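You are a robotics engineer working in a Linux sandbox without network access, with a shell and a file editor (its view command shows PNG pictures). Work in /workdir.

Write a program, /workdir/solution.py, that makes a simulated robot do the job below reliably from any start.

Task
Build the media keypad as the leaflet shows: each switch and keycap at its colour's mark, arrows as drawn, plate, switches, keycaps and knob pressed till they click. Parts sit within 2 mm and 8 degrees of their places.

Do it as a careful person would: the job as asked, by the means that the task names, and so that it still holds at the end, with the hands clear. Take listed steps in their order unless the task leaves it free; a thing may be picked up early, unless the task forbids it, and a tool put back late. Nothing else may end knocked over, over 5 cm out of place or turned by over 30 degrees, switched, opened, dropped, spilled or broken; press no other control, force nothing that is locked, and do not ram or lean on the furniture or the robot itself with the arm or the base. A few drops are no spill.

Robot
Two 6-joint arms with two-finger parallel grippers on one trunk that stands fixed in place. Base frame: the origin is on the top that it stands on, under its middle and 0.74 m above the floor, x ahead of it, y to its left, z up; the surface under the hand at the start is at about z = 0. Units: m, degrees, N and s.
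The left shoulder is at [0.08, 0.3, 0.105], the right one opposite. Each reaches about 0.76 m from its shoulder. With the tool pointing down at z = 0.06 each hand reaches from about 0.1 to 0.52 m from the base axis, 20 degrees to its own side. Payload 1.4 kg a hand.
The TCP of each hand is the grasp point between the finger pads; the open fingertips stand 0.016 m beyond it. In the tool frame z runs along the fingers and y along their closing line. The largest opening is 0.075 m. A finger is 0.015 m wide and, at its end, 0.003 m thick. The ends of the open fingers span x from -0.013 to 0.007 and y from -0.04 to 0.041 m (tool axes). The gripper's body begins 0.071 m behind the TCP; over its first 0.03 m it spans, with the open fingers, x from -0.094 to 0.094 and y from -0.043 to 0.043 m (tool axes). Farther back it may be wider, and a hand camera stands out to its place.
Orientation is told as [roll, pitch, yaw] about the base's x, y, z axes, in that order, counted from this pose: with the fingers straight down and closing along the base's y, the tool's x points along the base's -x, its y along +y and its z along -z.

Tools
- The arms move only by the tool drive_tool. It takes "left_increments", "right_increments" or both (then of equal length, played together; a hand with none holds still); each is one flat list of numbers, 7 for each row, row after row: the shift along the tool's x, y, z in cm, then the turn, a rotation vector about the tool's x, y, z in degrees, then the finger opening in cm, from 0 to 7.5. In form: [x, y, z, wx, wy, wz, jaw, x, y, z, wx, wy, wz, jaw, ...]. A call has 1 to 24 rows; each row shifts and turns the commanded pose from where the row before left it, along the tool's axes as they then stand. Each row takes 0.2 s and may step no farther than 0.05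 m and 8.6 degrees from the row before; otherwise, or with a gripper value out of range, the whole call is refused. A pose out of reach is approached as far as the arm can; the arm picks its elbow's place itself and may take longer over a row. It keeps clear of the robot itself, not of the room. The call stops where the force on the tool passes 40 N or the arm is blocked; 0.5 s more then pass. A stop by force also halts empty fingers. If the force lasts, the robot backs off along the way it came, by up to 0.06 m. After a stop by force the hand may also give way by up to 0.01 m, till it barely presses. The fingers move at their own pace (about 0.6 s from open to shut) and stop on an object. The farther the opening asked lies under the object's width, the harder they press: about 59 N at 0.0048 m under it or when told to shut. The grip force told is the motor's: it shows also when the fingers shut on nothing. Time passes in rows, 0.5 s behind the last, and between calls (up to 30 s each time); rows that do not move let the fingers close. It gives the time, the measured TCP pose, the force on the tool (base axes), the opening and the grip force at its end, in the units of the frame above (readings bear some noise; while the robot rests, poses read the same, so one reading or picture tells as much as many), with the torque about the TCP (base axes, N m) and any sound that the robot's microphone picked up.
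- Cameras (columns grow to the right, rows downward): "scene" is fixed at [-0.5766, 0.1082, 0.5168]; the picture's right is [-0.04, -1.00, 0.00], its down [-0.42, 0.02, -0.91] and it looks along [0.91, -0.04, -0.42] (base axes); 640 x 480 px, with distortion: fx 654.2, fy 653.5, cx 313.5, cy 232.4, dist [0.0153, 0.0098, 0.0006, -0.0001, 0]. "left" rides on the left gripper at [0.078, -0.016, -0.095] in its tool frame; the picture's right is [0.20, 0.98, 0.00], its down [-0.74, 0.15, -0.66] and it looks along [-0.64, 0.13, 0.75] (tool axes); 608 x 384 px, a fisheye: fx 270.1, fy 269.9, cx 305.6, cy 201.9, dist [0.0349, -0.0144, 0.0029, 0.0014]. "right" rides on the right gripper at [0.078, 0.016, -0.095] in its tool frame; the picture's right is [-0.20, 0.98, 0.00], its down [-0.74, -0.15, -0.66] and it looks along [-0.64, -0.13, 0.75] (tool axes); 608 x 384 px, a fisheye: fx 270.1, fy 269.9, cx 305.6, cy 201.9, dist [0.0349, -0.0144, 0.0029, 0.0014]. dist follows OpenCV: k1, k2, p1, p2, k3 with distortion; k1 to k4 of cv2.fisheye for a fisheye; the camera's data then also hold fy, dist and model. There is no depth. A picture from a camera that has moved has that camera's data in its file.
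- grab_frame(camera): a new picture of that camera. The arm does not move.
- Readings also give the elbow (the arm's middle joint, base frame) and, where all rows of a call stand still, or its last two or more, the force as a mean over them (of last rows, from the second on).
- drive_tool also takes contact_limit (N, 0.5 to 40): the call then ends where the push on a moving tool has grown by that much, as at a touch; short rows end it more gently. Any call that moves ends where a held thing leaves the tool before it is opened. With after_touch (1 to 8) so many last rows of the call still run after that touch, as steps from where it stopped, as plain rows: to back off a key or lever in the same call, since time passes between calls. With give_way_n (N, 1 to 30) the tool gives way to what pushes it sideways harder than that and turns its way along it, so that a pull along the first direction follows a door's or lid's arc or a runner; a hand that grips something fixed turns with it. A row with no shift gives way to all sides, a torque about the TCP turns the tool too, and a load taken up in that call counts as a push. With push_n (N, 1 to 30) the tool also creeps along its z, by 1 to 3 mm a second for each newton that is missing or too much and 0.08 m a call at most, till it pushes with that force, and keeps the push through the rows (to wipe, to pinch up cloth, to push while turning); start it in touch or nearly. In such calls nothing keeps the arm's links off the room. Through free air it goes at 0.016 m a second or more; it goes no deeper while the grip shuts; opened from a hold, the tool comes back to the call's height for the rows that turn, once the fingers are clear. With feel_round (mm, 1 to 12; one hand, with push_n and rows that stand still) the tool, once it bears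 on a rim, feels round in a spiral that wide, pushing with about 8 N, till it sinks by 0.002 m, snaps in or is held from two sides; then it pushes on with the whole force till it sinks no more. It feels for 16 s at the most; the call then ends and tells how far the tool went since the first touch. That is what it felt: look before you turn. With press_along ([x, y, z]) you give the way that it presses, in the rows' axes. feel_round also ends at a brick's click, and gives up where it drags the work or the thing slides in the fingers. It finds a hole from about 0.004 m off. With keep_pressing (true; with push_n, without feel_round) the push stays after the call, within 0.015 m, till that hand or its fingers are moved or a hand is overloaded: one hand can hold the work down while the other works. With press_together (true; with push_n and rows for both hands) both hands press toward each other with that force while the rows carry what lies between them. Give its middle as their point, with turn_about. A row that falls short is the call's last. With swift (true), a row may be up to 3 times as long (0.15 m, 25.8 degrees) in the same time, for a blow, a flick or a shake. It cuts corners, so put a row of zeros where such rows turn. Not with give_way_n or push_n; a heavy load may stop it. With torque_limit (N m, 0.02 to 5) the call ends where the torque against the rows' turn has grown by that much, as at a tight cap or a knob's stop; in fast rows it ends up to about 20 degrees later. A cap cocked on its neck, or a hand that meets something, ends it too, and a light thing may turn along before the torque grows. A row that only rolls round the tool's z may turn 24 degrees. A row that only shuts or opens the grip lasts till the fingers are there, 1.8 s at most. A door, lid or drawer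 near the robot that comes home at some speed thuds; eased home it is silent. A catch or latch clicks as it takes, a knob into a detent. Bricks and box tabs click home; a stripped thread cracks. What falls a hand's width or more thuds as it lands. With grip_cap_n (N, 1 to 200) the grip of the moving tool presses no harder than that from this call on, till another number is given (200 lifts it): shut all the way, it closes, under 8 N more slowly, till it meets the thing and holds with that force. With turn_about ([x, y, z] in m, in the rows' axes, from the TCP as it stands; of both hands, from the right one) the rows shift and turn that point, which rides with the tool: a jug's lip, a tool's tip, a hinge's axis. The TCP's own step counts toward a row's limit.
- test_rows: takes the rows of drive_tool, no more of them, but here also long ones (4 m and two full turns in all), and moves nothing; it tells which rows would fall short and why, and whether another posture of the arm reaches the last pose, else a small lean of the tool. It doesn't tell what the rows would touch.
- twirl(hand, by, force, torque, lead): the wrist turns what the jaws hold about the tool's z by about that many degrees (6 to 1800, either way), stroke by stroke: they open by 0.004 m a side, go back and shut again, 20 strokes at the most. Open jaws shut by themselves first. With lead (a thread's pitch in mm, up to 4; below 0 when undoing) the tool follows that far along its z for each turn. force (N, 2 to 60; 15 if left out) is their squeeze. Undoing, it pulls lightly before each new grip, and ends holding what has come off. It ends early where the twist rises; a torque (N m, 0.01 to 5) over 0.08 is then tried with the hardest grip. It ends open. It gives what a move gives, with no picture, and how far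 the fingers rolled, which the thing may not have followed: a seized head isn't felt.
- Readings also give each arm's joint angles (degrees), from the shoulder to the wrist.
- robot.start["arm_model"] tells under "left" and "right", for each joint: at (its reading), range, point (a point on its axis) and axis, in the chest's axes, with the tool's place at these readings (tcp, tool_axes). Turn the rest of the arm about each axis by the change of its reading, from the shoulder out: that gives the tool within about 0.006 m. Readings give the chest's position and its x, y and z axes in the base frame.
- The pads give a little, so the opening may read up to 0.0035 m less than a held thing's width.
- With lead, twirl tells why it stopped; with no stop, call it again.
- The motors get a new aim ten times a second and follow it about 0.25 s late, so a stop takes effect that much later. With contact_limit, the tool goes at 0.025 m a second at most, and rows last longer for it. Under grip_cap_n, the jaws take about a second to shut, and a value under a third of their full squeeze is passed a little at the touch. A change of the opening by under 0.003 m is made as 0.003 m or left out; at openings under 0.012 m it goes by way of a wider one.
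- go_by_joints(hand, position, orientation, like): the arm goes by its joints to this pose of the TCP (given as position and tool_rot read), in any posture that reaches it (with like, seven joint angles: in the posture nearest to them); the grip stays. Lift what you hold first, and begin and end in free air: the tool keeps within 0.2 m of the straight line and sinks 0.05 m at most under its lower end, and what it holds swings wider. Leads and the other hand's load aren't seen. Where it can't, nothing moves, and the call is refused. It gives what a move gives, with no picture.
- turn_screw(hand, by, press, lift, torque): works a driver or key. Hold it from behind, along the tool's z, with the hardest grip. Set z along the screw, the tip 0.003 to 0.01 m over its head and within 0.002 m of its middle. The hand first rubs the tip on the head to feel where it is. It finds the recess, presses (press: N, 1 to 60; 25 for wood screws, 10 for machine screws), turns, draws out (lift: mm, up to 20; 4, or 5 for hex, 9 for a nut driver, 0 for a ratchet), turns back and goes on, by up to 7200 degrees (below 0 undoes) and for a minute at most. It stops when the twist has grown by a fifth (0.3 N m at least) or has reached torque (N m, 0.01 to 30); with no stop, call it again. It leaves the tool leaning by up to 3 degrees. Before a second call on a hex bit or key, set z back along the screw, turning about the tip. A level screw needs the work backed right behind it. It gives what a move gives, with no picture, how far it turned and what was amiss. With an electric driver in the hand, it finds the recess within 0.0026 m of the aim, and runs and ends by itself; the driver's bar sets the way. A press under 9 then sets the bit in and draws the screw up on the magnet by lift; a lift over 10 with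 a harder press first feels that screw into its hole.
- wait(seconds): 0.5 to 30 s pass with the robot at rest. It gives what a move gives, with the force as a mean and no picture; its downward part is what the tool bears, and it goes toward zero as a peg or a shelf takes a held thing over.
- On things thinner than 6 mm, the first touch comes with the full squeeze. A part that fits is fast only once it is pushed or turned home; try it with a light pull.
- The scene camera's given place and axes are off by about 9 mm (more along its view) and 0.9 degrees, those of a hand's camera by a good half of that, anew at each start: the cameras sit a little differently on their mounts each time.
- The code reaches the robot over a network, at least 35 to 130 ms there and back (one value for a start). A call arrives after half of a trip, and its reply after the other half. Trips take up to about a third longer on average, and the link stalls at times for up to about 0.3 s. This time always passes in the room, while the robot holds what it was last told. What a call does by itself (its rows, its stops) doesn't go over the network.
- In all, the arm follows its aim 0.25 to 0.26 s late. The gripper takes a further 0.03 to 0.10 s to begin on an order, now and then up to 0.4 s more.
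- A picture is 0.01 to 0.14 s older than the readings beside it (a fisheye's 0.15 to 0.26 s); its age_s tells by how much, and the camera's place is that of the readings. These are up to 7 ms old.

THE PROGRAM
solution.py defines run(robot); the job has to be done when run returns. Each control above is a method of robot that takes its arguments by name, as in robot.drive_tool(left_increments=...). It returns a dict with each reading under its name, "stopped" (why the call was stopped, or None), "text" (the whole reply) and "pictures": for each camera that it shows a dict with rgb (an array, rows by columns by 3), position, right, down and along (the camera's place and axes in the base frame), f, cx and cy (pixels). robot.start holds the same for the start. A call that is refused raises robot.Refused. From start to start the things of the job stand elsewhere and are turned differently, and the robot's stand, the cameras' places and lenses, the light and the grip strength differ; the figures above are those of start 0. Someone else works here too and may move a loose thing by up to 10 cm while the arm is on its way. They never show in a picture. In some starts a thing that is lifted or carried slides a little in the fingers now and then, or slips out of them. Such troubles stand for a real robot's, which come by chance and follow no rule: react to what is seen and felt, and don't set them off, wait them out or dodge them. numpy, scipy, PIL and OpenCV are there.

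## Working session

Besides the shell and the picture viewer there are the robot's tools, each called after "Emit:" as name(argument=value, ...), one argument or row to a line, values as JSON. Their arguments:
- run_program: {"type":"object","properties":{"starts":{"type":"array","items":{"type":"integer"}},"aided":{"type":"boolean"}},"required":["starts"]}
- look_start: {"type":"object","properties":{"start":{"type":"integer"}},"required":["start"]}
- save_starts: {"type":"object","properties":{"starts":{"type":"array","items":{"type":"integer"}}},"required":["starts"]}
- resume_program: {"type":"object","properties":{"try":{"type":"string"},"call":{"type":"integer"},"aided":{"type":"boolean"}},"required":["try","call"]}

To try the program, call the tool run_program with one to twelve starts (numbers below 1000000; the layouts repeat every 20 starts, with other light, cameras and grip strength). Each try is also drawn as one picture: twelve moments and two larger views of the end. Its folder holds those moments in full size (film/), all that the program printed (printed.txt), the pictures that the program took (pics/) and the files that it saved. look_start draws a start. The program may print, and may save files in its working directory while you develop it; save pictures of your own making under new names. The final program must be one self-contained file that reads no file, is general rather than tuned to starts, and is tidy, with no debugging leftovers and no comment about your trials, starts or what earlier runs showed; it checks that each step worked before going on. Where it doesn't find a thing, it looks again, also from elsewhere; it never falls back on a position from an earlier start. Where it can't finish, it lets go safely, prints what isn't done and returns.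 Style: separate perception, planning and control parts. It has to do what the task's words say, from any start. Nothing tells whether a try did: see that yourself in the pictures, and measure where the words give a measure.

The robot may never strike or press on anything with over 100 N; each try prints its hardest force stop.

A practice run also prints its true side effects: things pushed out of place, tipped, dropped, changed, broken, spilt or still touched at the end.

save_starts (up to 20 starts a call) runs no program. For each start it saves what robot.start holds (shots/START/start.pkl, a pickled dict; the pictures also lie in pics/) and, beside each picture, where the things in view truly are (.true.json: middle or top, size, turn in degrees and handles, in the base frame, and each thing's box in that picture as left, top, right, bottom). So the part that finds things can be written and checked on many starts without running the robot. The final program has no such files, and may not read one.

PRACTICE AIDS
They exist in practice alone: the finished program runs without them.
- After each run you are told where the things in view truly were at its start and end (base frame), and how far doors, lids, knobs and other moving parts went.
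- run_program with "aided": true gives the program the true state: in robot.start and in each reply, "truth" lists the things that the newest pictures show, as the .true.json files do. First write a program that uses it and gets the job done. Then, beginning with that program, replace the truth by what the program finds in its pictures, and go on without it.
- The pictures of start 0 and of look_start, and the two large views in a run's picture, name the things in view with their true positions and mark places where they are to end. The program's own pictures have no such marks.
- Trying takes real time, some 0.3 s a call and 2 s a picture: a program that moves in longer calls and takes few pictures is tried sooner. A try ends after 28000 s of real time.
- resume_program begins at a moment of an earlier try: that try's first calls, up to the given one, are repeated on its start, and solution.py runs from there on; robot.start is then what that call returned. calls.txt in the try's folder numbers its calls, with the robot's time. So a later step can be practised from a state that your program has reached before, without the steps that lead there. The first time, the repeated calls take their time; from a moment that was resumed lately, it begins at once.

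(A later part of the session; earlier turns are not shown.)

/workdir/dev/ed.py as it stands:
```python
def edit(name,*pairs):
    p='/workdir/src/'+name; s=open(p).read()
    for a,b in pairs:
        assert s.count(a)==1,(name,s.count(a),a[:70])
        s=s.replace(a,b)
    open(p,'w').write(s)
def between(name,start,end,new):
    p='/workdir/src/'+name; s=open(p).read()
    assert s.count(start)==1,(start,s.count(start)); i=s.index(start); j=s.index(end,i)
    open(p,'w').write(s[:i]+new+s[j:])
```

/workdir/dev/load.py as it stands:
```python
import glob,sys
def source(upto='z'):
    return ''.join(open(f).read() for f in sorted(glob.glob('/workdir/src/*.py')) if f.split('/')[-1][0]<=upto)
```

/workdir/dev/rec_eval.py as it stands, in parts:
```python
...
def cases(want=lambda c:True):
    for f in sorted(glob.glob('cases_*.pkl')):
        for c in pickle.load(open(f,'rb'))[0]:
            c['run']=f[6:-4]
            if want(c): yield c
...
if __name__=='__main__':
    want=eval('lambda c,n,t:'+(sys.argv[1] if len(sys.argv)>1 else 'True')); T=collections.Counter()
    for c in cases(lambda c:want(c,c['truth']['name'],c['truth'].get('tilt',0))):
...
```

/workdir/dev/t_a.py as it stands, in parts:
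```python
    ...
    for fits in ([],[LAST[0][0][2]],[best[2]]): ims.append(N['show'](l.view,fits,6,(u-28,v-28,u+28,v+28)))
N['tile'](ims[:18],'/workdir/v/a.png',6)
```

```bash
cd /workdir; cat src/h_control.py
```

```text
# ======================================================================================
# Control
# ======================================================================================


class Arm(Hand):
    """Moves one arm. Goals are true poses; the aim is what the joints were last told."""

    STIFFNESS = np.array([80, 80, 80, 10, 10, 10]) * 1000 * DEG ** 2
    STICTION = np.array([0.1, 0.15, 0.2, 0.03, 0.06, 0.05])
    PULSE_GAIN = np.array([0.5, 0.6, 0.6, 0.45, 0.45, 0.45])
    FINE = (1, 3, 4, 5)     # the shoulder and the wrist, which suffice for the last millimetres

    def __init__(self, robot, belief, side):
        super().__init__(belief, side, robot.start)
        self.robot = robot
        self._aim_at(self.joints)
        self.jaws = 75.0
        self.reply = robot.start
        self.clicks = 0     # how many it has heard, less the pops of parts that came loose again
        self.adrift = True

    @property
    def force(self):
        return np.array(self.reply[self.side + "_contact_force"])

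    @property
    def lag(self):
        """By how much friction holds each joint back; the shoulder's grows with its load."""
        reach = np.hypot(*(self.chain.tool(self.joints)[:2, 3] - self.chain.foot[:2]))
        return np.array([0.17, max(0.25, 0.0015 * reach), 0.42, 0.28, 0.24, 0.3])

    def _call(self, control, **arguments):
        """Tells whether the robot did all that it was asked to."""
        try:
            self._take(control(**arguments))
            if not self.reply["stopped"] and "out of reach" not in self.reply["text"]:
                return True
        except self.robot.Refused:
            pass
        self._aim_at(self.joints)
        self.adrift = True
        return False

    def _take(self, reply):
        self.reply = reply
        self.read(reply)
        note_reply(self, reply)
        heard = " ".join(line for line in reply["text"].lower().splitlines() if line.startswith("heard"))
        self.clicks += heard.count("snap") + heard.count("click") - heard.count("pop")

    def _row(self, tool):
        """The next row toward a pose. The robot takes rows to two decimals, so the rest is carried on."""
        step = inverse(self.command) @ tool
        row = np.r_[step[:3, 3] / 10, spin_vector(step[:3, :3]) / DEG, self.jaws / 10].round(2)
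        self.command = self.command @ pose(row[:3] * 10, spin(row[3:6] * DEG))
        return row

    def _aim_at(self, joints):
        self.aim, self.command = joints, self.chain.tool(joints)

    def drive(self, aims, step=40.0):
        """Leads the aim through sets of joint angles, with a row or more for each. Tells whether all rows ran."""
        rows = []
        for aim in np.clip(aims, self.chain.LOW, self.chain.HIGH):
            way = self.chain.tool(np.linspace(self.aim, aim, 21))
            distance, angle = np.max([gap(*pair) for pair in zip(way, way[1:])], axis=0) * 20
            count = int(max(distance / step, angle / 7.5)) + 1
            rows += [self._row(tool) for tool in self.chain.tool(np.linspace(self.aim, aim, count + 1)[1:])]
            self.aim = aim
        for first in range(0, len(rows), 24):
            increments = {self.side + "_increments": np.ravel(rows[first:first + 24]).tolist()}
            if not self._call(self.robot.drive_tool, **increments):
                return False
        return True

    def run(self, path):
        """Leads the joints through a path of readings, each aim ahead by what friction holds back."""
        lead, lag, here, aims = self.aim - self.joints, self.lag, self.joints, []
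        for joints in path:
            way = joints - here
            lead = lead + np.clip(np.abs(way) / 0.3, 0, 1) * (lag * np.sign(way) - lead)
            aims.append(joints + lead)
            here = joints
        return self.drive(aims)

    def line(self, goal):
        """Moves straight to a true pose."""
        start = self.pose
        twist, (distance, angle) = twist_between(start, goal), gap(start, goal)
        shares = np.linspace(0, 1, int(max(distance / 8, angle / 2.5)) + 2)[1:]
        return self.run([self.joints_near(moved(start, twist * share), np.zeros(3)) for share in shares])

    def trim(self, goal, point, tolerances):
        """Brings a point of the tool to its place at a goal by short pulses, which move a stuck joint by little.

        It ends where the joints that hold still give way, since the hand then bears on something.
        """
        resting, elbow = (self.aim + self.joints) / 2, self.joints[2]
        for _ in range(8):
            miss = self.joints_near(goal, point, self.FINE) - self.joints
            off = np.abs(miss) > tolerances
            if not off.any() or elbow - self.joints[2] > 0.8:
                break
            pulse = np.sign(miss) * (self.lag + self.STICTION) + miss.clip(-0.6, 0.6) * (1 / self.PULSE_GAIN - 1)
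            resting = np.where(off, self.joints + miss, resting)
            if not self.drive([resting + off * pulse, resting, resting]):
                return False
        return True

    def sink(self, goal, point):
        """Lowers a point of the tool to its height at a goal by the shoulder alone, so that the wrist stays as it is."""
        way = self.joints_near(goal, point, self.FINE)[1] - self.joints[1]
        aims = np.tile(self.aim, (2, 1))
        aims[:, 1] = self.joints[1] + self.lag[1] + np.array([-0.1, way])
        return self.drive(aims, step=2.5)

    def push(self, point, force):
        """Presses with a point of the tool. Each joint is aimed ahead by what its share of the force bends it.

        Tells whether it could, since no aim may lie within the robot itself.
        """
        bend = self.chain.slopes(self.joints, point)[:3].T @ force / self.STIFFNESS
        aims = np.tile(self.joints + bend + self.lag * np.tanh(bend), (2, 1))
        return self.chain.clearance(aims, *hand_balls(self.opening, self.chain.sign)).min() > 4 and self.drive(aims, step=12)

    def relax(self):
        if self.adrift:
            self.align_aim(self.joints)
        self.drive([self.joints], step=20)

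    def align_aim(self, joints):
        """Tells the motors a pose outright, so that the aim is known again."""
        tool = self.chain.tool(np.clip(joints, self.chain.LOW, self.chain.HIGH))
        angles = Rotation.from_matrix(tool[:3, :3] @ POINTING_DOWN).as_euler("xyz", degrees=True).round()
        position = tool[:3, 3].round()
        aim = self.chain.joints(tool_pose(position, angles))
        goal = {"position": (position / 1000).tolist(), "orientation": angles.tolist(),
                "like": self.reply[self.side + "_joint angles"]}
        if self.chain.margin(aim) > 0 and self._call(self.robot.go_by_joints, hand=self.side, **goal):
            self._aim_at(aim)
            self.adrift = False

    def set_jaws(self, opening):
        self.jaws = float(np.clip(opening, 0, 75))
        self.drive([self.aim])

    def picture(self):
        self.drive([self.aim])
        reply = self.robot.grab_frame(camera=self.side)
        note_picture(self, reply)
        self.view = View(reply["pictures"][self.side])
        return self.view
```

```bash
cd /workdir; cat src/i_job.py
```

```text
# ======================================================================================
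# The job
# ======================================================================================

SURVEY = (np.array([(70, 0, 95, 84, 90, -40), (40, 0, 95, 84, 90, 100), Chain.PARKED]),
          np.array([(20, 20, 75, 76, 90, 0), (0, 0, 95, 84, 90, -75)], float))
BESIDE = [list(itertools.product((-60, 0, 60), (side * 50, side * 75))) for side in (-1, 1)]
SEARCH = np.vstack([np.zeros((2, 2)), ring(1, 0, sides=4)[:, :2], ring(1.8, 0, sides=6)[:, :2]])


class Hitch(Exception):
    """A step did not work, so the job looks again and tries another way."""


class Impasse(Exception):
    """A part cannot be mounted."""


class Job:
    def __init__(self, robot):
        belief = Belief()
        self.arms = [Arm(robot, belief, side) for side in ("left", "right")]
        self.parts = [Part(belief, design) for design in designs()]
        self.keypad = self.parts[0]
        self.sight = Sight(belief, self.arms, self.parts, robot.start["pictures"]["scene"])
        self.planner = Planner(self.arms, self.sight)
        self.active = self.arms[0]
        self.excused = 0    # the missing clicks that pressing again has not brought back
        self.flaws = []

    # ---- moving

    def check(self, arm, arrived):
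        """Makes sure that a move was made and that what was held still is."""
        held = self.sight.held_by(arm)
        if not arrived:
            arm.set_jaws(arm.jaws)
        if held and arm.opening < 2:
            self.sight.lose(held)
            arm.line(raised(arm.pose, HOVER))
            self.look(arm, [held])
            raise Hitch(f"the {held.name} slipped out of the fingers")
        if not arrived:
            raise Hitch(f"the {arm.side} arm was stopped on its way")

    def line(self, arm, goal):
        self.check(arm, arm.line(goal))

    def go(self, arm, joints, jaws=None):
        """Takes an arm to a posture. Where the robot bars the way, its pole is given a wider berth."""
        crowding = self.planner.crowding(arm)
        if crowding > 4:
            arm.line(raised(arm.pose, min(crowding + 12, HOVER)))
        if arm.adrift:
            arm.align_aim(arm.joints)
        if jaws is not None and abs(jaws - arm.jaws) > 2:
            arm.set_jaws(jaws)
        for berth in (0, 30, 55):
            arrived = arm.run(self.planner.route(arm, joints, berth))
            if arrived or arm.reply["stopped"]:
                break
            arm.align_aim(arm.joints)
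        self.check(arm, arrived)

    @staticmethod
    def draw_in(arm):
        """Takes a hand straight back from where it starts, which may be close by the leaflet or behind it."""
        for share in (0.05, 0.1):
            arm.align_aim(arm.joints + share * (Chain.PARKED - arm.joints))
        arm.run(np.linspace(arm.joints, Chain.PARKED, 10)[1:])

    def park(self, arm):
        if np.abs(arm.joints - Chain.PARKED).max() > 5:
            self.go(arm, Chain.PARKED)

    def travel(self, arm, joints, jaws=None):
        """Takes one arm to a posture, with the other out of its way, and readies it for fine moves."""
        if np.isnan(joints).any():
            raise Hitch("the place is out of reach")
        self.park(self.arms[1 - self.arms.index(arm)])
        self.active = arm
        self.go(arm, joints, jaws)
        arm.align_aim(arm.joints)

    # ---- looking

    def look(self, arm, wanted=()):
        view = arm.picture()
        self.sight.survey(arm, view, wanted)
        return view

    def look_round(self, wander=False):
        """Surveys the table with each empty hand: at first from close to the robot, to learn where the leaflet stands."""
        for postures in SURVEY:
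            for arm, joints in itertools.product([arm for arm in self.arms if not self.sight.held_by(arm)], postures):
                with contextlib.suppress(Hitch):
                    self.travel(arm, self.planner.outlook(arm, joints, wander), 75)
                    self.sight.overlook(arm, arm.picture())
            self.sight.leaflet.locate()

    def find(self, part):
        """Follows up sightings till a part is recognised; where they run out, the hands look round again."""
        visited, rounds = [], 0
        while part.frame is None:
            point = self.planner.lead(part, visited)
            if point is None or len(visited) > 8:
                if rounds == 4:
                    raise Impasse(f"the {part.name} is not to be found")
                visited, rounds = [], rounds + 1
                part.lenience = 0.15 * rounds
                self.look_round(wander=True)
                continue
            visited.append(point)
            arm, tool = self.planner.viewpoint(point, part.large, self.active) or (None, None)
            if arm:
                self.planner.shun(arm, tool)
                with contextlib.suppress(Hitch):
                    self.travel(arm, arm.joints_for(tool))
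                    self.look(arm)

    def expect(self, arm, part):
        """Looks at a part that the hand has come to, and makes sure that it is still where it was."""
        before = part.pose
        view = self.look(arm, [part])
        if part.frame is not None and not part.large:
            self.sight.confirm(arm, view, part)
        if part.frame is None or max(gap(before, part.pose)) > 15:
            raise Hitch(f"the {part.name} does not lie as it did")

    # ---- taking and setting down

    def pick(self, leg, part):
        arm = leg.arm

        def over(height):
            return raised(part.pose @ leg.grasp, height)

        def approach(height):
            self.line(arm, over(height))
            before = part.pose
            if self.sight.follow(arm, arm.picture(), part) is False and height > 2:
                part.forget()
            if part.frame is None or gap(before, part.pose)[1] > 15:
                raise Hitch(f"the {part.name} does not lie as it did")

        self.travel(arm, arm.joints_for(over(HOVER)), leg.width + 14)
        self.expect(arm, part)
        approach(20 if part.large else apply(part.pose, part.points)[:, 2].max() - apply(over(0), TIP)[2] + 6)
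        approach(1.5)
        self.check(arm, arm.trim(over(0), TIP, np.array([np.inf, 0.12, np.inf, 0.2, 0.3, 0.6])))
        if gap(over(0), arm.pose)[0] > 3:
            raise Hitch(f"the hand does not get down to the {part.name}")
        arm.set_jaws(0)
        note('GRIP', part.name, arm.opening, twist_between(over(0), arm.pose)[:3])
        if not -4.5 < arm.opening - leg.width < 1.5:
            arm.set_jaws(leg.width + 14)
            arm.line(raised(arm.pose, HOVER))
            part.forget()
            raise Hitch(f"the fingers did not close on the {part.name} as they should")
        part.grip(arm, leg.grasp)
        self.line(arm, raised(arm.pose, HOVER))
        self.look(arm)
        note_held(leg, part)

    def let_go(self, arm, part, width):
        arm.relax()
        arm.set_jaws(width + 8)
        part.pass_to(None, spread((0.7, 0.7, 1.5), 1.5))
        arm.line(raised(arm.pose, HOVER))

    def set_down(self, leg, part):
        """Sets the held part on the table, to take it anew from another side or with the other hand."""
        arm = leg.arm

        def over(height):
            return shift(z=height) @ leg.place @ inverse(part.frame)

        self.travel(arm, arm.joints_for(over(HOVER)))
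        self.look(arm)
        if not self.planner.room().is_clear(leg.place[None], part, 4)[0]:
            raise Hitch("something lies where the part was to be set down")
        if not leg.has_slid(part):
            self.line(arm, over(5))
            self.check(arm, arm.sink(over(-4), part.frame[:3, 3]))
            self.let_go(arm, part, leg.width)
            part.frame = part.settled(part.frame)
            part.loosen((2, 2, 1), (2, 2, 5))
            self.look(arm, [part])

    # ---- mounting

    def sight_in(self, arm, part):
        """Measures the held part and the keypad from close by."""
        view = arm.picture()
        self.sight.follow(arm, view, part)
        if self.sight.follow(arm, view, self.keypad) is False and not part.large:
            raise Hitch("the keypad does not lie as it did")

    def insert(self, leg, part):
        """Lowers the held part into its seat, searching round the aim where it is caught on the rim."""
        arm, design, keypad = leg.arm, part.design, self.keypad

        def over(height, offset=(0, 0)):
            if leg.has_slid(part):
                raise Hitch(f"the {part.name} has turned in the fingers")
            return keypad.pose @ leg.seat @ shift(*offset, height) @ inverse(part.frame)

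        def sitting():
            return inverse(keypad.pose @ leg.seat) @ part.pose

        def has_sunk(highest):
            depth = max(design.sunk, highest - 1.3 - design.rim / 3)
            return sitting()[2, 3] < depth and np.hypot(*sitting()[:2, 3]) < 3 and tilt(sitting()) < 8

        def approach(height, offset=(0, 0)):
            for _ in range(3):
                self.line(arm, over(height, offset))
                self.sight_in(arm, part)
                if max(gap(shift(*offset, height), sitting())) < 2.2 + height / 15:
                    break

        for offsets in BESIDE if part.large else [[(0, 0)]]:
            tool = self.planner.best_view(arm, [over(HOVER, offset) for offset in offsets], keypad)
            self.travel(arm, arm.joints_for(tool))
            self.expect(arm, keypad)
        approach(design.rim + 16)
        clicks, highest = arm.clicks, 0
        for count, offset in enumerate(SEARCH * (1.3 if part.large else 0.7)):
            approach(design.rim + 4, offset)
            tolerances = np.array([np.inf, np.inf, np.inf, 0.06, 0.08, 0.15 if part.large else 0.5])
            self.check(arm, arm.trim(over(design.rim, offset), part.frame[:3, 3], tolerances))
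            if np.hypot(*sitting()[:2, 3] - offset) > 2.5:
                raise Hitch(f"the {arm.side} hand does not follow its aim")
            self.check(arm, arm.sink(over(-2), part.frame[:3, 3]))
            entered = sitting()[2, 3] < (design.rim + design.sunk) / 2 + 0.3
            note_try(self, leg, part, offset, entered)
            if entered or design.rim < 3 or count % 4 == 3:
                self.press(arm, part.frame[:3, 3], design.force)
                part.loosen((0.3, 0.05, 0.5), (0.2, 1, 0.2))
            keypad.loosen((0.3, 0.3, 0), (0, 0, 0.15))
            highest = max(highest, sitting()[2, 3])
            if arm.clicks <= clicks and has_sunk(highest):
                self.sight_in(arm, part)
            if arm.clicks > clicks or has_sunk(highest):
                self.let_go(arm, part, leg.width)
                return self.inspect(arm, part, arm.clicks > clicks)
        if design.reversible and part.tumbled:
            part.reverse()
        raise Hitch(f"the {part.name} does not go in")

    def press(self, arm, point, limit):
        """Pushes down with a point of the tool, harder and harder till something clicks."""
        clicks = arm.clicks
        for force in np.arange(6, max(limit, 6) + 1, 3.7):
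            pushed = arm.push(point, -force * Z)
            note('  press', force, arm.force, arm.clicks - clicks)
            if not pushed or arm.clicks > clicks or np.linalg.norm(arm.force) > 34:
                break
        arm.relax()
        if arm.clicks <= clicks:
            self.check(arm, True)

    def point_at(self, spot):
        """Brings the shut fingertips of the handier arm over a spot, and tells which arm that is."""
        poses = [shift(*spot + 30 * Z) @ turn(Z, yaw) @ pose(rotation=POINTING_DOWN) @ turn(Y, pitch) @ shift(*-TIP)
                 for yaw in range(0, 360, 30) for pitch in (-30, -15, 0, 15)]
        arm, tool = self.planner.handiest(poses, self.active)
        self.planner.shun(arm, tool)
        self.travel(arm, arm.joints_for(tool), 0)
        return arm

    def poke(self, arm, part, point, force):
        """Presses on the point of a part that the shut fingertips stand over."""
        axes = pose(rotation=arm.pose[:3, :3])

        def over(height):
            return shift(*apply(part.pose, point) + height * Z) @ axes @ shift(*-TIP)

        self.line(arm, over(5))
        self.sight.follow(arm, arm.picture(), self.keypad)
        self.check(arm, arm.trim(over(2), TIP, np.array([np.inf, np.inf, np.inf, 0.15, 0.15, np.inf])))
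        self.check(arm, arm.sink(over(-3), TIP))
        self.press(arm, TIP, force)
        arm.line(raised(arm.pose, HOVER))

    def tamp(self, part):
        """Presses a part home that stands in its seat but has not clicked."""
        arm = self.point_at(apply(part.pose, part.design.crown))
        self.look(arm, [part])
        if part.frame is None or not self.sight.is_seated(part, 2.5):
            raise Hitch(f"the {part.name} does not stand in its seat")
        clicks = arm.clicks
        part.tampings += 1
        self.poke(arm, part, part.design.crown, part.design.force + 4)
        part.loosen(0.7, 1.5)
        self.inspect(arm, part, arm.clicks > clicks)

    def missing_clicks(self):
        return sum(part.design.force > 0 for part in self.sight.mounted) - sum(arm.clicks for arm in self.arms)

    def secure(self):
        """Where a mounted part has popped loose, presses on the top of each stack in turn till it has clicked back."""
        mounted = self.sight.mounted
        tops = list({part.design.seat[0]: part for part in mounted if part.design.force}.values())
        for top in 2 * (tops[:0:-1] or tops):
            if self.missing_clicks() > self.excused:
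                print(f"A part has come loose, so the {top.name} is pressed again.")
                with contextlib.suppress(Hitch):
                    self.find(self.keypad)
                    crown = apply(mounted[top], top.design.crown)
                    arm = self.point_at(apply(self.keypad.pose, crown))
                    self.expect(arm, self.keypad)
                    self.poke(arm, self.keypad, crown, max(part.design.force for part in mounted))
        self.excused = max(self.missing_clicks(), 0)

    def inspect(self, arm, part, clicked):
        """Looks how a part sits in its seat, and counts it as mounted once it has clicked.

        So is one that sits truly and yields no more to the fingertips, as its click may have gone unheard.
        """
        self.keypad.loosen((0.5, 0.5, 0), (0, 0, 0.3))
        view = arm.picture()
        seen = self.sight.follow(arm, view, part)
        self.sight.follow(arm, view, self.keypad)
        note_seated(part, (seen, clicked), twist_between(np.eye(4), self.sight.sitting(part)[1]))
        if clicked or (seen and part.tampings >= 2 and self.sight.is_seated(part, 1.2)):
            if part.has_arrow and gap(np.eye(4), self.sight.sitting(part)[1])[1] > 45:
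                self.flaws.append(f"the arrow of the {part.name} points the wrong way")
            self.sight.mount(part)
        elif seen is False:
            part.forget()

    def advance(self, part):
        """Takes the next step toward mounting a part."""
        self.find(self.keypad)
        self.find(part)
        if self.sight.is_seated(part, 3 if part.large else 2.2) and part.tampings < 2:
            return self.tamp(part) if part.design.force else self.sight.mount(part)
        leg = self.planner.leg(part, self.keypad) or (part.holder and self.planner.riddance(part))
        if not leg:
            self.planner.forgive()
            if not part.holder:
                part.forget()
            raise Hitch(f"there is no way to bring the {part.name} to its place")
        tool = (leg.place if part.holder else part.pose) @ leg.grasp
        try:
            (self.pick if not part.holder else self.set_down if leg.seat is None else self.insert)(leg, part)
        except Hitch:
            self.planner.shun(leg.arm, tool)
            if leg.arm.adrift and not part.holder and part.frame is not None:
                part.forget()
            raise

    def mount(self, part):
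        self.planner.forgive()
        for _ in range(30):
            try:
                self.advance(part)
            except Hitch as hitch:
                print(f"Trying again: {hitch}.")
                note('HITCH', hitch)
            if not part.holder:
                self.secure()
            if part in self.sight.mounted:
                return
        raise Impasse(f"the {part.name} could not be mounted")

    def build(self):
        for arm in self.arms:
            self.sight.overlook(arm, arm.view)
            self.draw_in(arm)
        self.sight.leaflet.locate()
        self.look_round()
        for part in self.parts[1:]:
            self.mount(part)

    def withdraw(self):
        """Sets down what a hand still holds and takes both hands clear."""
        self.planner.forgive()
        for arm, _ in itertools.product(self.arms, range(6)):
            with contextlib.suppress(Hitch):
                held = self.sight.held_by(arm)
                leg = held and self.planner.riddance(held)
                if leg:
                    self.planner.shun(arm, leg.place @ leg.grasp)
                    self.set_down(leg, held)
                if not self.sight.held_by(arm):
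                    self.park(arm)

    def report(self):
        undone = self.flaws + [f"the {part.name} is not mounted" for part in self.parts[1:] if part not in self.sight.mounted]
        if self.missing_clicks() > 0:
            undone.append("not every mounted part was heard to click")
        print(f"Not finished: {'; '.join(undone)}." if undone else "The keypad is built.")


def run(robot):
    job = JOB[0] = Job(robot)
    try:
        job.build()
    except (Impasse, ValueError) as trouble:
        job.flaws.append(str(trouble))
    finally:
        job.withdraw()
        job.report()
```

Emit:
run_program(
  starts=[200,201],
)

```text
start 200: the program ran to its end; ended at 776 s after 670 calls; force stops 0; side effects: none; picture: runs/032_start200/film.png
truly, at the start (base frame, m): keypad case middle [0.371, 0.094, 0.012], turned -58.0 degrees; circuit board middle [0.298, 0.303, 0.01], turned -109.0 degrees; switch plate middle [0.521, 0.183, 0.016], turned -116.0 degrees; red key switch middle [0.372, -0.048, 0.009], turned 75.0 degrees; yellow key switch middle [0.336, 0.007, 0.009], turned -16.0 degrees; green key switch middle [0.2, -0.087, 0.009], turned -148.0 degrees; blue key switch middle [0.293, -0.009, 0.009], turned -56.0 degrees; purple key switch middle [0.156, 0.024, 0.009], turned 88.0 degrees; red keycap middle [0.139, 0.121, 0.006], turned -179.0 degrees; yellow keycap middle [0.035, 0.092, 0.006], turned -155.0 degrees; green keycap middle [0.213, 0.157, 0.006], turned -26.0 degrees; blue keycap middle [0.171, -0.167, 0.006], turned 175.0 degrees; purple keycap middle [0.202, 0.06, 0.006], turned -126.0 degrees; volume knob middle [0.278, 0.076, 0.008], turned -132.0 degrees; board rest middle [0.473, 0.297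, 0.007], turned -153.0 degrees; computer mouse middle [0.272, -0.421, 0.019], turned -120.0 degrees
truly, at the end (base frame, m): keypad case middle [0.371, 0.093, 0.012], turned -58.0 degrees; circuit board middle [0.371, 0.093, 0.025], turned -58.0 degrees; switch plate middle [0.371, 0.093, 0.019], turned -58.0 degrees; red key switch middle [0.338, 0.148, 0.023], turned 122.0 degrees; yellow key switch middle [0.35, 0.128, 0.023], turned 32.0 degrees; green key switch middle [0.362, 0.109, 0.023], turned 122.0 degrees; blue key switch middle [0.374, 0.089, 0.023], turned -58.0 degrees; purple key switch middle [0.386, 0.07, 0.023], turned 32.0 degrees; red keycap middle [0.338, 0.148, 0.034], turned 122.0 degrees; yellow keycap middle [0.35, 0.128, 0.034], turned -57.0 degrees; green keycap middle [0.362, 0.109, 0.034], turned -57.0 degrees; blue keycap middle [0.374, 0.089, 0.034], turned -57.0 degrees; purple keycap middle [0.386, 0.07, 0.034], turned 121.0 degrees; volume knob middle [0.402, 0.044, 0.031], turned 167.0 degrees; computer mouse middle [0.272, -0.421, 0.019], turned -120.0 degrees; switch holder middle [0.162, -0.05, 0.004], turned -135.0 degrees
The keypad is built.

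start 201: the program ran to its end; ended at 842 s after 690 calls; force stops 0; side effects: none; picture: runs/032_start201/film.png
truly, at the start (base frame, m): keypad case middle [0.322, 0.419, 0.012], turned 95.0 degrees; circuit board middle [0.405, 0.045, 0.01], turned -134.0 degrees; switch plate middle [0.542, 0.308, 0.016], turned -129.0 degrees; red key switch middle [0.217, -0.132, 0.009], turned -70.0 degrees; yellow key switch middle [0.268, 0.081, 0.009], turned 179.0 degrees; green key switch middle [0.258, -0.146, 0.009], turned -144.0 degrees; blue key switch middle [0.312, -0.063, 0.009], turned 32.0 degrees; purple key switch middle [0.197, -0.015, 0.014], turned -135.0 degrees; red keycap middle [0.305, 0.057, 0.006], turned 98.0 degrees; yellow keycap middle [0.184, -0.086, 0.006], turned -142.0 degrees; green keycap middle [0.172, 0.092, 0.006], turned -32.0 degrees; blue keycap middle [0.106, -0.09, 0.006], turned 109.0 degrees; purple keycap middle [0.092, 0.002, 0.006], turned 83.0 degrees; volume knob middle [0.291, 0.117, 0.008], turned -123.0 degrees; board rest middle [0.452, 0.339, 0.007], turned -135.0 degrees; computer mouse middle [0.307, -0.386, 0.019], turned -120.0 degrees
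truly, at the end (base frame, m): keypad case middle [0.322, 0.419, 0.012], turned 95.0 degrees; circuit board middle [0.321, 0.42, 0.025], turned 95.0 degrees; switch plate middle [0.322, 0.419, 0.019], turned 95.0 degrees; red keycap middle [0.327, 0.355, 0.034], turned 96.0 degrees; yellow keycap middle [0.325, 0.378, 0.034], turned 96.0 degrees; green keycap middle [0.323, 0.401, 0.034], turned 95.0 degrees; blue keycap middle [0.321, 0.424, 0.034], turned 95.0 degrees; purple keycap middle [0.319, 0.447, 0.034], turned -175.0 degrees; volume knob middle [0.316, 0.477, 0.031], turned -20.0 degrees; computer mouse middle [0.307, -0.386, 0.019], turned -120.0 degrees; board rest middle [0.452, 0.339, 0.007], turned -135.0 degrees; switch holder middle [0.197, -0.015, 0.004], turned -135.0 degrees; plate rest middle [0.542, 0.308, 0.007], turned -129.0 degrees; leaflet middle [0.536, -0.11, 0.133], turned -130.0 degrees
The keypad is built.
```

```bash
cd /workdir; rm -rf src_032; cp -r src src_032; cp solution.py dev/solution_032.py; cd dev; tail -n 2 dump1.log dump2.log; ls -la cases_*; ps aux | grep dump.py | head; cat t_e.py
```

```text
==> dump1.log <==
cpu 256 calls 1273
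029_start142 85 4

==> dump2.log <==
cpu 232 calls 1142
029_start144 97 0
-rw-r--r-- 1 agent agent 23072647 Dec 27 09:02 cases_029_start142.pkl
-rw-r--r-- 1 agent agent 27347910 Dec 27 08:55 cases_029_start143.pkl
-rw-r--r-- 1 agent agent 32058718 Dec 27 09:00 cases_029_start144.pkl
-rw-r--r-- 1 agent agent 28728796 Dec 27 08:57 cases_029_start145.pkl
-rw-r--r-- 1 agent agent 23888635 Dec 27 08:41 cases_030_start142.pkl
-rw-r--r-- 1 agent agent 33378921 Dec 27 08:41 cases_030_start144.pkl
-rw-r--r-- 1 agent agent 45254048 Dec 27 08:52 cases_030_start145.pkl
-rw-r--r-- 1 agent agent 33850979 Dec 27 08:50 cases_030_start147.pkl
agent    14427  0.0  0.0   4320  2676 ?        S    09:09   0:00 grep dump.py
from ed import *
edit('b_shapes.py',
("""    finger = [(7, 0, TIP_Z), (-3.9, 0, TIP_Z), (-16, 0, 2.6)]
""","""    finger = [(7, 0, TIP_Z), (-3.9, 0, TIP_Z), (-16, 0, 2.6), *itertools.product((-90, -77), (2, 12, 22), (-51,))]
"""),
("""             ((63, 97), (-33, 0, 33), (-83, -117)), ((-80, -8), (-36, 36), (-140, -210)))""",
"""             ((63, 88), (-33, 0, 33), (-83,)), ((97,), (-33, 0, 33), (-100, -117)), ((-80, -8), (-36, 36), (-140, -210)))"""),
("((0, 25),),","((0, 25), (0, 110)),"),
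("from which it falls back upright when it is let go","from which it tips into one of these when it is let go"))
edit('d_belief.py',('''    def located(self):
''','''    def settled(self, frame):
        """The pose into which it tips about its lowest point, to lie in the nearest way that it can."""
        up = min((rest[2, :3] for rest in self.design.resting()), key=lambda up: np.linalg.norm(up - frame[2, :3]))
        pivot = min(apply(frame, self.points), key=lambda point: point[2])
        return pose(pivot, spin(np.cross(frame[:3, :3] @ up, Z))) @ pose(-pivot) @ frame

    def located(self):
'''))
edit('e_sight.py',
("""        rest = min(part.design.resting(), key=lambda rest: np.linalg.norm(rest[2, :3] - frame[2, :3]))
        lowest = apply(frame, part.points)[:, 2].min()
""","""        lowest = apply(frame, part.points)[:, 2].min()
"""),
("""        frame[:3, :3] = spin(np.cross(frame[:3, :3] @ rest[2, :3], Z)) @ frame[:3, :3]
        frame[2, 3] = rest[2, 3] + height
""","""        frame = part.settled(frame)
        frame[2, 3] += height - apply(frame, part.points)[:, 2].min()
"""))
edit('i_job.py',
('''            part.loosen((2, 2, 1), (2, 2, 5))
            if part.design.tips and 10 < tilt(leg.place) < 45:
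                part.forget()
''','''            part.frame = part.settled(part.frame)
            part.loosen((2, 2, 1), (2, 2, 5))
'''))
```

```bash
cd /workdir/dev; (time OMP_NUM_THREADS=1 python rec_eval.py "'cap' in n and t>15" v) 2>&1 | cut -c1-260 | tail -70
```

```text
art144 1110 yellow keycap 180 wrong wrong d169 key 0.28 s0.93 t166 z-1; key 0.28 s0.93 t167 z-1; key 0.30 s0.90 t167 z-1; key 0.34 s0.86 t96 z3; key 0.35 s0.86 t96 z3; key 0.35 s0.86 t96 z4; key 0.35 s0.86 t96 z4;
art145 1123 red keycap 102 none none d201 key 0.48 s0.75 t102 z-1; key 0.48 s0.75 t102 z-1; key 0.49 s0.75 t102 z-1; key 0.52 s0.70 t96 z-2; key 0.55 s0.65 t97 z-1; key 0.58 s0.60 t99 z-1; key 0.59 s0.59 t99 z-1;
art145 1132 red keycap 102 ok none d179 key 0.35 s0.84 t105 z-0; key 0.35 s0.84 t105 z-1; key 0.37 s0.81 t105 z-1; key 0.57 s0.71 t109 z-2; key 0.57 s0.71 t109 z-2; key 0.59 s0.68 t109 z-2; key 0.59 s0.68 t109 z-2;
art145 1143 red keycap 102 none none d167 key 0.24 s0.85 t97 z1; key 0.24 s0.85 t97 z1; key 0.24 s0.85 t97 z1; key 0.24 s0.85 t97 z1; key 0.41 s0.68 t91 z-0; key 0.41 s0.68 t91 z-0; key 0.41 s0.68 t91 z-0;
art145 1151 red keycap 102 none none d168 key 0.27 s0.84 t97 z0; key 0.27 s0.84 t97 z0; key 0.29 s0.82 t97 z0; key 0.29 s0.82 t97 z0; key 0.40 s0.71 t90 z0; key 0.40 s0.71 t90 z0; key 0.40 s0.71 t90 z0;
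art145 1155 red keycap 102 ok none d171 key 0.36 s0.77 t93 z0; key 0.37 s0.77 t93 z-0; key 0.37 s0.77 t93 z0; key 0.37 s0.77 t93 z-0; key 0.40 s0.73 t101 z-3; key 0.43 s0.69 t102 z-3; key 0.43 s0.69 t101 z-3;
art145 1170 red keycap 180 wrong wrong d170 key 0.17 s0.99 t167 z1; key 0.19 s0.97 t167 z1; key 0.19 s0.96 t167 z2; key 0.19 s0.97 t167 z2; key 0.25 s0.89 t98 z4; key 0.26 s0.89 t98 z4; key 0.26 s0.89 t98 z4;
art145 1174 red keycap 180 wrong wrong d171 key 0.15 s1.00 t167 z1; key 0.15 s1.00 t167 z1; key 0.15 s1.00 t167 z1; key 0.15 s1.00 t167 z1; key 0.24 s0.88 t98 z4; key 0.25 s0.86 t98 z4; key 0.27 s0.84 t98 z4;
art142 1221 yellow keycap 102 wrong wrong d158 key 0.31 s0.98 t167 z2; key 0.31 s0.98 t168 z2; key 0.31 s0.98 t167 z2; key 0.31 s0.98 t168 z2; key 0.45 s0.81 t99 z2; key 0.45 s0.81 t100 z2; key 0.45 s0.81 t100 z2;
art142 1253 yellow keycap 102 wrong wrong d158 key 0.28 s0.91 t174 z2; key 0.29 s0.89 t174 z2; key 0.30 s0.88 t173 z2; key 0.30 s0.88 t174 z2; key 0.58 s0.72 t110 z1; key 0.59 s0.70 t110 z1; key 0.59 s0.70 t110 z1;
art142 1259 yellow keycap 102 none none d150 key 0.47 s0.83 t165 z2; key 0.47 s0.83 t166 z2; key 0.48 s0.81 t166 z2; key 0.49 s0.81 t166 z2; key 0.67 s0.75 t15 z2; key 0.68 s0.70 t12 z3; key 0.70 s0.68 t12 z3;
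art142 1326 yellow keycap 102 wrong wrong d160 key 0.31 s0.92 t176 z2; key 0.31 s0.92 t176 z2; key 0.31 s0.92 t176 z2; key 0.32 s0.90 t176 z2; key 0.47 s0.72 t112 z-1; key 0.48 s0.72 t113 z-1; key 0.48 s0.72 t112 z-1;
art142 1330 yellow keycap 102 none none d145 key 0.70 s0.67 t105 z2; key 0.72 s0.65 t105 z3; key 0.76 s0.59 t105 z3; key 0.80 s0.59 t176 z3; key 0.80 s0.58 t176 z3; key 0.81 s0.58 t176 z3; key 0.83 s0.57 t176 z3;
art142 1358 yellow keycap 102 wrong wrong d161 key 0.35 s0.93 t175 z2; key 0.35 s0.93 t175 z2; key 0.35 s0.93 t175 z2; key 0.35 s0.93 t175 z2; key 0.52 s0.72 t113 z-4; key 0.54 s0.70 t112 z-3; key 0.55 s0.68 t113 z-1;
art142 1366 yellow keycap 102 wrong wrong d161 key 0.34 s0.91 t174 z-0; key 0.34 s0.90 t174 z-0; key 0.35 s0.90 t174 z-0; key 0.35 s0.90 t174 z-0; key 0.46 s0.73 t107 z-6; key 0.46 s0.72 t107 z-6; key 0.46 s0.72 t107 z-6;
art142 1417 yellow keycap 102 wrong wrong d158 key 0.23 s0.97 t174 z4; key 0.23 s0.95 t174 z3; key 0.24 s0.95 t174 z4; key 0.24 s0.95 t174 z4; key 0.36 s0.81 t112 z0; key 0.37 s0.79 t113 z0; key 0.37 s0.79 t113 z0;
art142 1429 yellow keycap 102 none none d153 key 0.65 s0.68 t107 z2; key 0.65 s0.68 t107 z2; key 0.65 s0.68 t107 z2; key 0.65 s0.68 t107 z2; key 0.71 s0.69 t175 z4; key 0.71 s0.69 t175 z4; key 0.71 s0.69 t175 z4;
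art144 1170 yellow keycap 102 none none d183 key 0.45 s0.76 t89 z-1; key 0.45 s0.76 t89 z-1; key 0.45 s0.76 t89 z-0; key 0.61 s0.56 t94 z1; key 0.61 s0.56 t94 z1; key 0.62 s0.54 t94 z1; key 0.63 s0.54 t94 z1;
art144 1179 yellow keycap 102 none none d166 key 0.30 s0.81 t92 z-4; key 0.30 s0.81 t92 z-3; key 0.37 s0.70 t96 z-2; key 0.39 s0.66 t97 z-2; key 0.39 s0.66 t97 z-2; key 0.47 s0.61 t94 z-2; key 0.56 s0.53 t98 z-0;
art144 1208 yellow keycap 102 none none d146 key 0.47 s0.77 t105 z0; key 0.48 s0.77 t105 z0; key 0.49 s0.75 t105 z0; key 0.51 s0.73 t105 z0; key 0.64 s0.75 t97 z2; key 0.64 s0.75 t97 z2; key 0.68 s0.70 t98 z1;
art144 1355 green keycap 102 none none d147 key 0.45 s0.68 t111 z-3; key 0.45 s0.68 t111 z-3; key 0.46 s0.65 t111 z-3; key 0.46 s0.65 t111 z-3; key 0.46 s0.67 t104 z-4; key 0.46 s0.67 t104 z-4; key 0.47 s0.65 t104 z-4;
art144 1361 green keycap 102 none none d164 key 0.35 s0.83 t102 z-5; key 0.35 s0.83 t102 z-5; key 0.37 s0.80 t102 z-5; key 0.37 s0.80 t102 z-5; key 0.42 s0.70 t105 z-6; key 0.42 s0.69 t105 z-6; key 0.42 s0.69 t105 z-6;
art144 1369 green keycap 102 none none d173 key 0.54 s0.71 t167 z2; key 0.54 s0.71 t167 z2; key 0.55 s0.69 t168 z2; key 0.59 s0.63 t98 z-1; key 0.60 s0.63 t99 z-1; key 0.60 s0.61 t98 z-1; key 0.61 s0.61 t98 z-1;
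art144 1379 green keycap 102 none none d170 key 0.22 s0.76 t102 z1; key 0.22 s0.75 t102 z1; key 0.25 s0.72 t101 z1; key 0.25 s0.71 t101 z1; key 0.29 s0.81 t179 z-4; key 0.29 s0.81 t178 z-4; key 0.29 s0.81 t179 z-4;
art144 1696 purple keycap 102 none none d166 key 0.36 s0.79 t98 z-2; key 0.36 s0.79 t98 z-1; key 0.38 s0.75 t98 z-2; key 0.38 s0.75 t98 z-2; key 0.60 s0.44 t99 z-1; key 0.60 s0.44 t99 z-1; key 0.60 s0.44 t99 z-1;
art145 1188 red keycap 180 wrong wrong d173 key 0.30 s0.94 t99 z-0; key 0.33 s0.90 t99 z0; key 0.33 s0.90 t99 z-0; key 0.33 s0.90 t99 z0; key 0.41 s0.82 t99 z-0; key 0.41 s0.82 t99 z-0; key 0.43 s0.78 t99 z-0;
art145 1199 red keycap 180 wrong wrong d176 key 0.39 s0.89 t102 z-0; key 0.39 s0.89 t102 z-0; key 0.39 s0.89 t102 z-0; key 0.39 s0.89 t102 z-0; key 0.99 s0.34 t100 z-1; key 0.99 s0.34 t100 z-1; key 1.00 s0.34 t100 z-1;
art145 1204 red keycap 180 none none d152 key 0.16 s0.86 t174 z0; key 0.16 s0.86 t174 z0; key 0.16 s0.86 t174 z0; key 0.17 s0.84 t174 z0; key 0.23 s0.74 t111 z-3; key 0.24 s0.73 t110 z-3; key 0.24 s0.73 t110 z-3;
art145 1223 red keycap 180 none none d167 key 1.02 s0.42 t108 z-2; key 1.02 s0.42 t108 z-2; key 1.02 s0.42 t108 z-2; key 1.06 s0.38 t99 z-1; key 1.07 s0.37 t100 z-1; key 1.08 s0.37 t99 z-1; key 1.08 s0.38 t99 z-1;
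art145 1244 red keycap 180 none none d174 key 0.30 s0.76 t102 z0; key 0.30 s0.75 t101 z0; key 0.30 s0.76 t102 z0; key 0.30 s0.76 t102 z0; key 0.44 s0.66 t101 z-0; key 0.46 s0.63 t101 z-1; key 0.50 s0.65 t103 z-2;
art145 1252 red keycap 180 none none d170 key 0.40 s0.73 t101 z2; key 0.41 s0.72 t100 z2; key 0.41 s0.70 t101 z1; key 0.41 s0.70 t101 z2; key 0.54 s0.70 t91 z1; key 0.54 s0.70 t91 z1; key 0.55 s0.70 t91 z1;
art145 1311 red keycap 102 wrong wrong d155 key 0.41 s0.95 t169 z2; key 0.43 s0.92 t169 z2; key 0.43 s0.92 t169 z2; key 0.43 s0.92 t169 z2; key 0.59 s0.75 t103 z1; key 0.60 s0.75 t103 z1; key 0.60 s0.75 t103 z1;
art145 1322 red keycap 102 wrong wrong d154 key 0.29 s0.97 t176 z2; key 0.29 s0.96 t176 z2; key 0.29 s0.96 t176 z2; key 0.29 s0.96 t176 z2; key 0.40 s0.99 t103 z2; key 0.40 s0.99 t103 z2; key 0.41 s0.97 t103 z2;
art145 1330 red keycap 102 wrong wrong d150 key 0.33 s0.90 t178 z3; key 0.33 s0.90 t178 z3; key 0.35 s0.89 t178 z3; key 0.35 s0.89 t178 z3; key 0.42 s1.00 t103 z2; key 0.43 s1.00 t103 z2; key 0.43 s1.00 t103 z2;
art145 1335 red keycap 102 none none d148 key 0.27 s0.83 t169 z1; key 0.28 s0.82 t169 z1; key 0.28 s0.86 t103 z-0; key 0.28 s0.82 t169 z1; key 0.29 s0.81 t168 z1; key 0.30 s0.82 t103 z-1; key 0.62 s0.63 t9 z2;
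art145 1380 red keycap 102 wrong wrong d153 key 0.19 s1.00 t175 z2; key 0.19 s1.00 t175 z2; key 0.19 s1.00 t175 z2; key 0.20 s1.00 t175 z2; key 0.34 s0.99 t104 z2; key 0.34 s0.99 t104 z2; key 0.34 s0.99 t104 z2;
art145 1386 red keycap 102 wrong wrong d154 key 0.71 s0.88 t168 z2; key 0.75 s0.87 t167 z1; key 0.76 s0.88 t159 z-0; key 0.78 s0.86 t159 z-0; key 0.84 s0.86 t110 z-3; key 0.85 s0.84 t110 z-3; key 1.03 s0.61 t25 z-1;
art145 1557 yellow keycap 102 none none d164 key 0.44 s0.82 t97 z-0; key 0.45 s0.82 t97 z0; key 0.46 s0.82 t97 z0; key 0.63 s0.67 t91 z-3; key 0.65 s0.54 t94 z-4; key 0.65 s0.64 t91 z-3; key 0.69 s0.47 t95 z-4;
art145 1607 yellow keycap 102 wrong wrong d157 key 0.46 s0.92 t174 z2; key 0.46 s0.92 t174 z2; key 0.47 s0.92 t174 z2; key 0.47 s0.92 t174 z2; key 0.60 s0.87 t101 z2; key 0.63 s0.87 t99 z0; key 0.66 s0.83 t100 z1;
art145 1655 yellow keycap 102 wrong wrong d152 key 0.33 s0.97 t176 z2; key 0.33 s0.97 t176 z2; key 0.36 s0.92 t177 z2; key 0.36 s0.92 t177 z2; key 0.45 s0.94 t103 z2; key 0.50 s0.87 t100 z1; key 0.54 s0.84 t101 z1;
art145 1663 yellow keycap 102 wrong wrong d151 key 0.40 s0.94 t176 z2; key 0.40 s0.94 t176 z2; key 0.41 s0.94 t176 z2; key 0.41 s0.94 t176 z2; key 0.45 s1.00 t103 z2; key 0.52 s0.92 t100 z1; key 0.54 s0.91 t99 z0;
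art145 1678 yellow keycap 102 wrong wrong d159 key 0.38 s0.97 t174 z1; key 0.39 s0.95 t174 z1; key 0.40 s0.94 t174 z1; key 0.40 s0.94 t175 z1; key 0.51 s0.97 t102 z2; key 0.57 s0.88 t98 z-0; key 0.60 s0.85 t99 z0;
art145 1807 green keycap 102 none none d191 key 0.25 s0.73 t103 z2; key 0.25 s0.73 t103 z2; key 0.25 s0.73 t103 z2; key 0.25 s0.74 t103 z2; key 0.44 s0.60 t112 z0; key 0.44 s0.59 t112 z0; key 0.46 s0.57 t112 z0;
art145 1811 green keycap 102 none none d171 key 0.20 s0.78 t104 z-0; key 0.20 s0.77 t104 z-1; key 0.22 s0.77 t104 z-1; key 0.22 s0.74 t104 z-1; key 0.51 s0.46 t103 z-1; key 0.53 s0.44 t103 z-1; key 0.54 s0.42 t103 z-1;
art145 1826 green keycap 102 none none d165 key 0.30 s0.67 t99 z0; key 0.31 s0.66 t99 z0; key 0.32 s0.64 t99 z0; key 0.35 s0.59 t99 z0; key 0.52 s0.39 t101 z-0; key 0.54 s0.37 t100 z-1; key 0.55 s0.35 t100 z-0;
art145 1830 green keycap 102 none none d170 key 0.30 s0.76 t89 z2; key 0.39 s0.64 t92 z-0; key 0.41 s0.62 t91 z-1; key 0.42 s0.62 t93 z-0; key 0.55 s0.46 t107 z-3; key 0.56 s0.45 t107 z-2; key 0.56 s0.44 t107 z-3;
art145 1834 green keycap 102 none none d170 key 0.41 s0.69 t99 z0; key 0.48 s0.70 t93 z3; key 0.49 s0.66 t92 z2; key 0.53 s0.65 t93 z2; key 0.66 s0.44 t102 z-1; key 0.71 s0.39 t104 z-0; key 0.72 s0.36 t104 z-1;
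art145 1838 green keycap 102 none none d190 key 0.35 s0.79 t101 z-1; key 0.35 s0.79 t101 z-1; key 0.35 s0.79 t101 z-1; key 0.38 s0.75 t101 z-1; key 0.75 s0.40 t105 z-2; key 0.85 s0.43 t101 z-1; key 0.87 s0.42 t100 z-1;
art145 1842 green keycap 102 none none d218 key 0.58 s0.68 t106 z-1; key 0.59 s0.65 t106 z-1; key 0.59 s0.65 t106 z-1; key 0.59 s0.65 t106 z-1; key 0.87 s0.41 t106 z-0; key 0.89 s0.41 t106 z-0; key 0.90 s0.41 t106 z-1;
art145 1988 blue keycap 180 none none d180 key 0.44 s0.73 t110 z1; key 0.44 s0.73 t110 z1; key 0.44 s0.73 t110 z1; key 0.46 s0.73 t104 z1; key 0.46 s0.73 t105 z1; key 0.47 s0.72 t104 z1; key 0.48 s0.70 t105 z1;
art147 1382 red keycap 102 none none d191 key 0.29 s0.82 t95 z-0; key 0.29 s0.82 t95 z-0; key 0.30 s0.80 t95 z-0; key 0.30 s0.80 t95 z-0; key 0.53 s0.56 t93 z-0; key 0.53 s0.56 t92 z0; key 0.54 s0.54 t93 z0;
art147 1402 red keycap 102 none none d169 key 1.08 s0.54 t106 z-4; key 1.09 s0.54 t106 z-4; key 1.13 s0.49 t107 z-4; key 1.64 s0.46 t102 z-2; key 1.64 s0.46 t102 z-2; key 1.64 s0.46 t101 z-2; key 1.66 s0.41 t102 z-2;
art147 1441 red keycap 102 wrong wrong d156 key 0.46 s0.95 t173 z1; key 0.46 s0.94 t173 z1; key 0.46 s0.94 t173 z1; key 0.47 s0.94 t173 z1; key 0.51 s0.89 t103 z-2; key 0.52 s0.87 t103 z-2; key 0.53 s0.87 t103 z-2;
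art147 1562 yellow keycap 180 none none d159 key 1.21 s0.43 t100 z-3; key 1.21 s0.42 t100 z-3; key 1.23 s0.47 t101 z-3; key 1.25 s0.44 t103 z-3; key 1.28 s0.40 t100 z-2; key 1.30 s0.36 t101 z-2; key 1.32 s0.37 t99 z-2;
art147 1623 yellow keycap 102 none none d141 key 1.43 s0.85 t154 z1; key 1.44 s0.85 t154 z1; key 1.44 s0.85 t155 z1; key 1.64 s0.58 t5 z6; key 1.65 s0.58 t5 z6; key 1.70 s0.56 t6 z6; key 2.20 s0.59 t18 z5;
art147 1642 yellow keycap 102 wrong wrong d153 key 0.42 s1.00 t177 z2; key 0.42 s1.00 t177 z2; key 0.42 s1.00 t177 z2; key 0.42 s1.00 t177 z2; key 0.54 s0.94 t102 z1; key 0.57 s0.91 t101 z1; key 0.60 s0.86 t99 z-0;
art147 1652 yellow keycap 102 wrong wrong d156 key 0.48 s0.98 t174 z1; key 0.48 s0.98 t175 z1; key 0.48 s0.98 t174 z1; key 0.49 s0.98 t175 z1; key 0.65 s0.83 t101 z0; key 0.91 s0.55 t7 z-0; key 0.92 s0.56 t7 z-0;
art147 1952 blue keycap 102 none none d162 key 0.72 s0.58 t100 z-1; key 0.76 s0.55 t99 z-1; key 0.77 s0.55 t102 z-1; key 0.78 s0.52 t101 z-1; key 0.94 s0.37 t98 z-2; key 0.94 s0.36 t98 z-1; key 1.03 s0.30 t99 z-2;
art147 1982 blue keycap 102 none none d157 key 0.31 s0.80 t174 z1; key 0.33 s0.78 t174 z1; key 0.33 s0.78 t174 z1; key 0.33 s0.78 t174 z1; key 0.46 s0.77 t106 z0; key 0.46 s0.77 t106 z0; key 0.46 s0.77 t107 z0;
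art147 2092 purple keycap 102 none none d164 key 0.87 s0.42 t98 z-2; key 0.88 s0.34 t105 z-2; key 0.88 s0.43 t99 z-2; key 0.88 s0.34 t104 z-2; key 0.89 s0.39 t98 z-2; key 0.89 s0.39 t98 z-2; key 0.91 s0.31 t105 z-2;
art147 2113 purple keycap 102 none none d166 key 0.82 s0.55 t98 z-1; key 0.85 s0.49 t99 z-1; key 0.86 s0.49 t99 z-1; key 0.91 s0.45 t102 z-1; key 1.01 s0.44 t102 z-1; key 1.05 s0.38 t102 z-1; key 1.05 s0.30 t100 z-0;
keycap toppled none none 38
keycap toppled ok none 2
keycap toppled ok ok 168
keycap toppled ok wrong 1
keycap toppled wrong wrong 30

real	2m1.910s
user	1m58.590s
sys	0m3.030s
```

```bash
cd /workdir/dev; cat > mont_cases.py <<'EOF'
from rec_eval import *
want=eval('lambda c,n,t:'+sys.argv[1]); stride=int(sys.argv[2]); tiles=[]
L=list(cases(lambda c:want(c,c['truth']['name'],c['truth'].get('tilt',0))))[::stride][:40]
for c in L:
    rgb=cv2.imdecode(c['pic']['rgb'],-1); m=c['blob']['pixels'].mean(0)
    t=cv2.getRectSubPix(rgb,(56,56),tuple(map(float,m))); t=cv2.resize(t,None,fx=3.5,fy=3.5,interpolation=cv2.INTER_CUBIC)[...,::-1].copy()
    cv2.putText(t,'%s %d t%d'%(c['run'][2:3]+c['run'][-3:],c['k'],c['truth'].get('tilt',0)),(2,12),0,0.42,(255,255,255),1); tiles.append(t)
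while len(tiles)%8: tiles.append(np.zeros_like(tiles[0]))
cv2.imwrite('/workdir/v/a.png',np.vstack([np.hstack(tiles[i:i+8]) for i in range(0,len(tiles),8)])); print(len(L))
EOF
python mont_cases.py "'cap' in n and t>15" 6
```

```text
40
```

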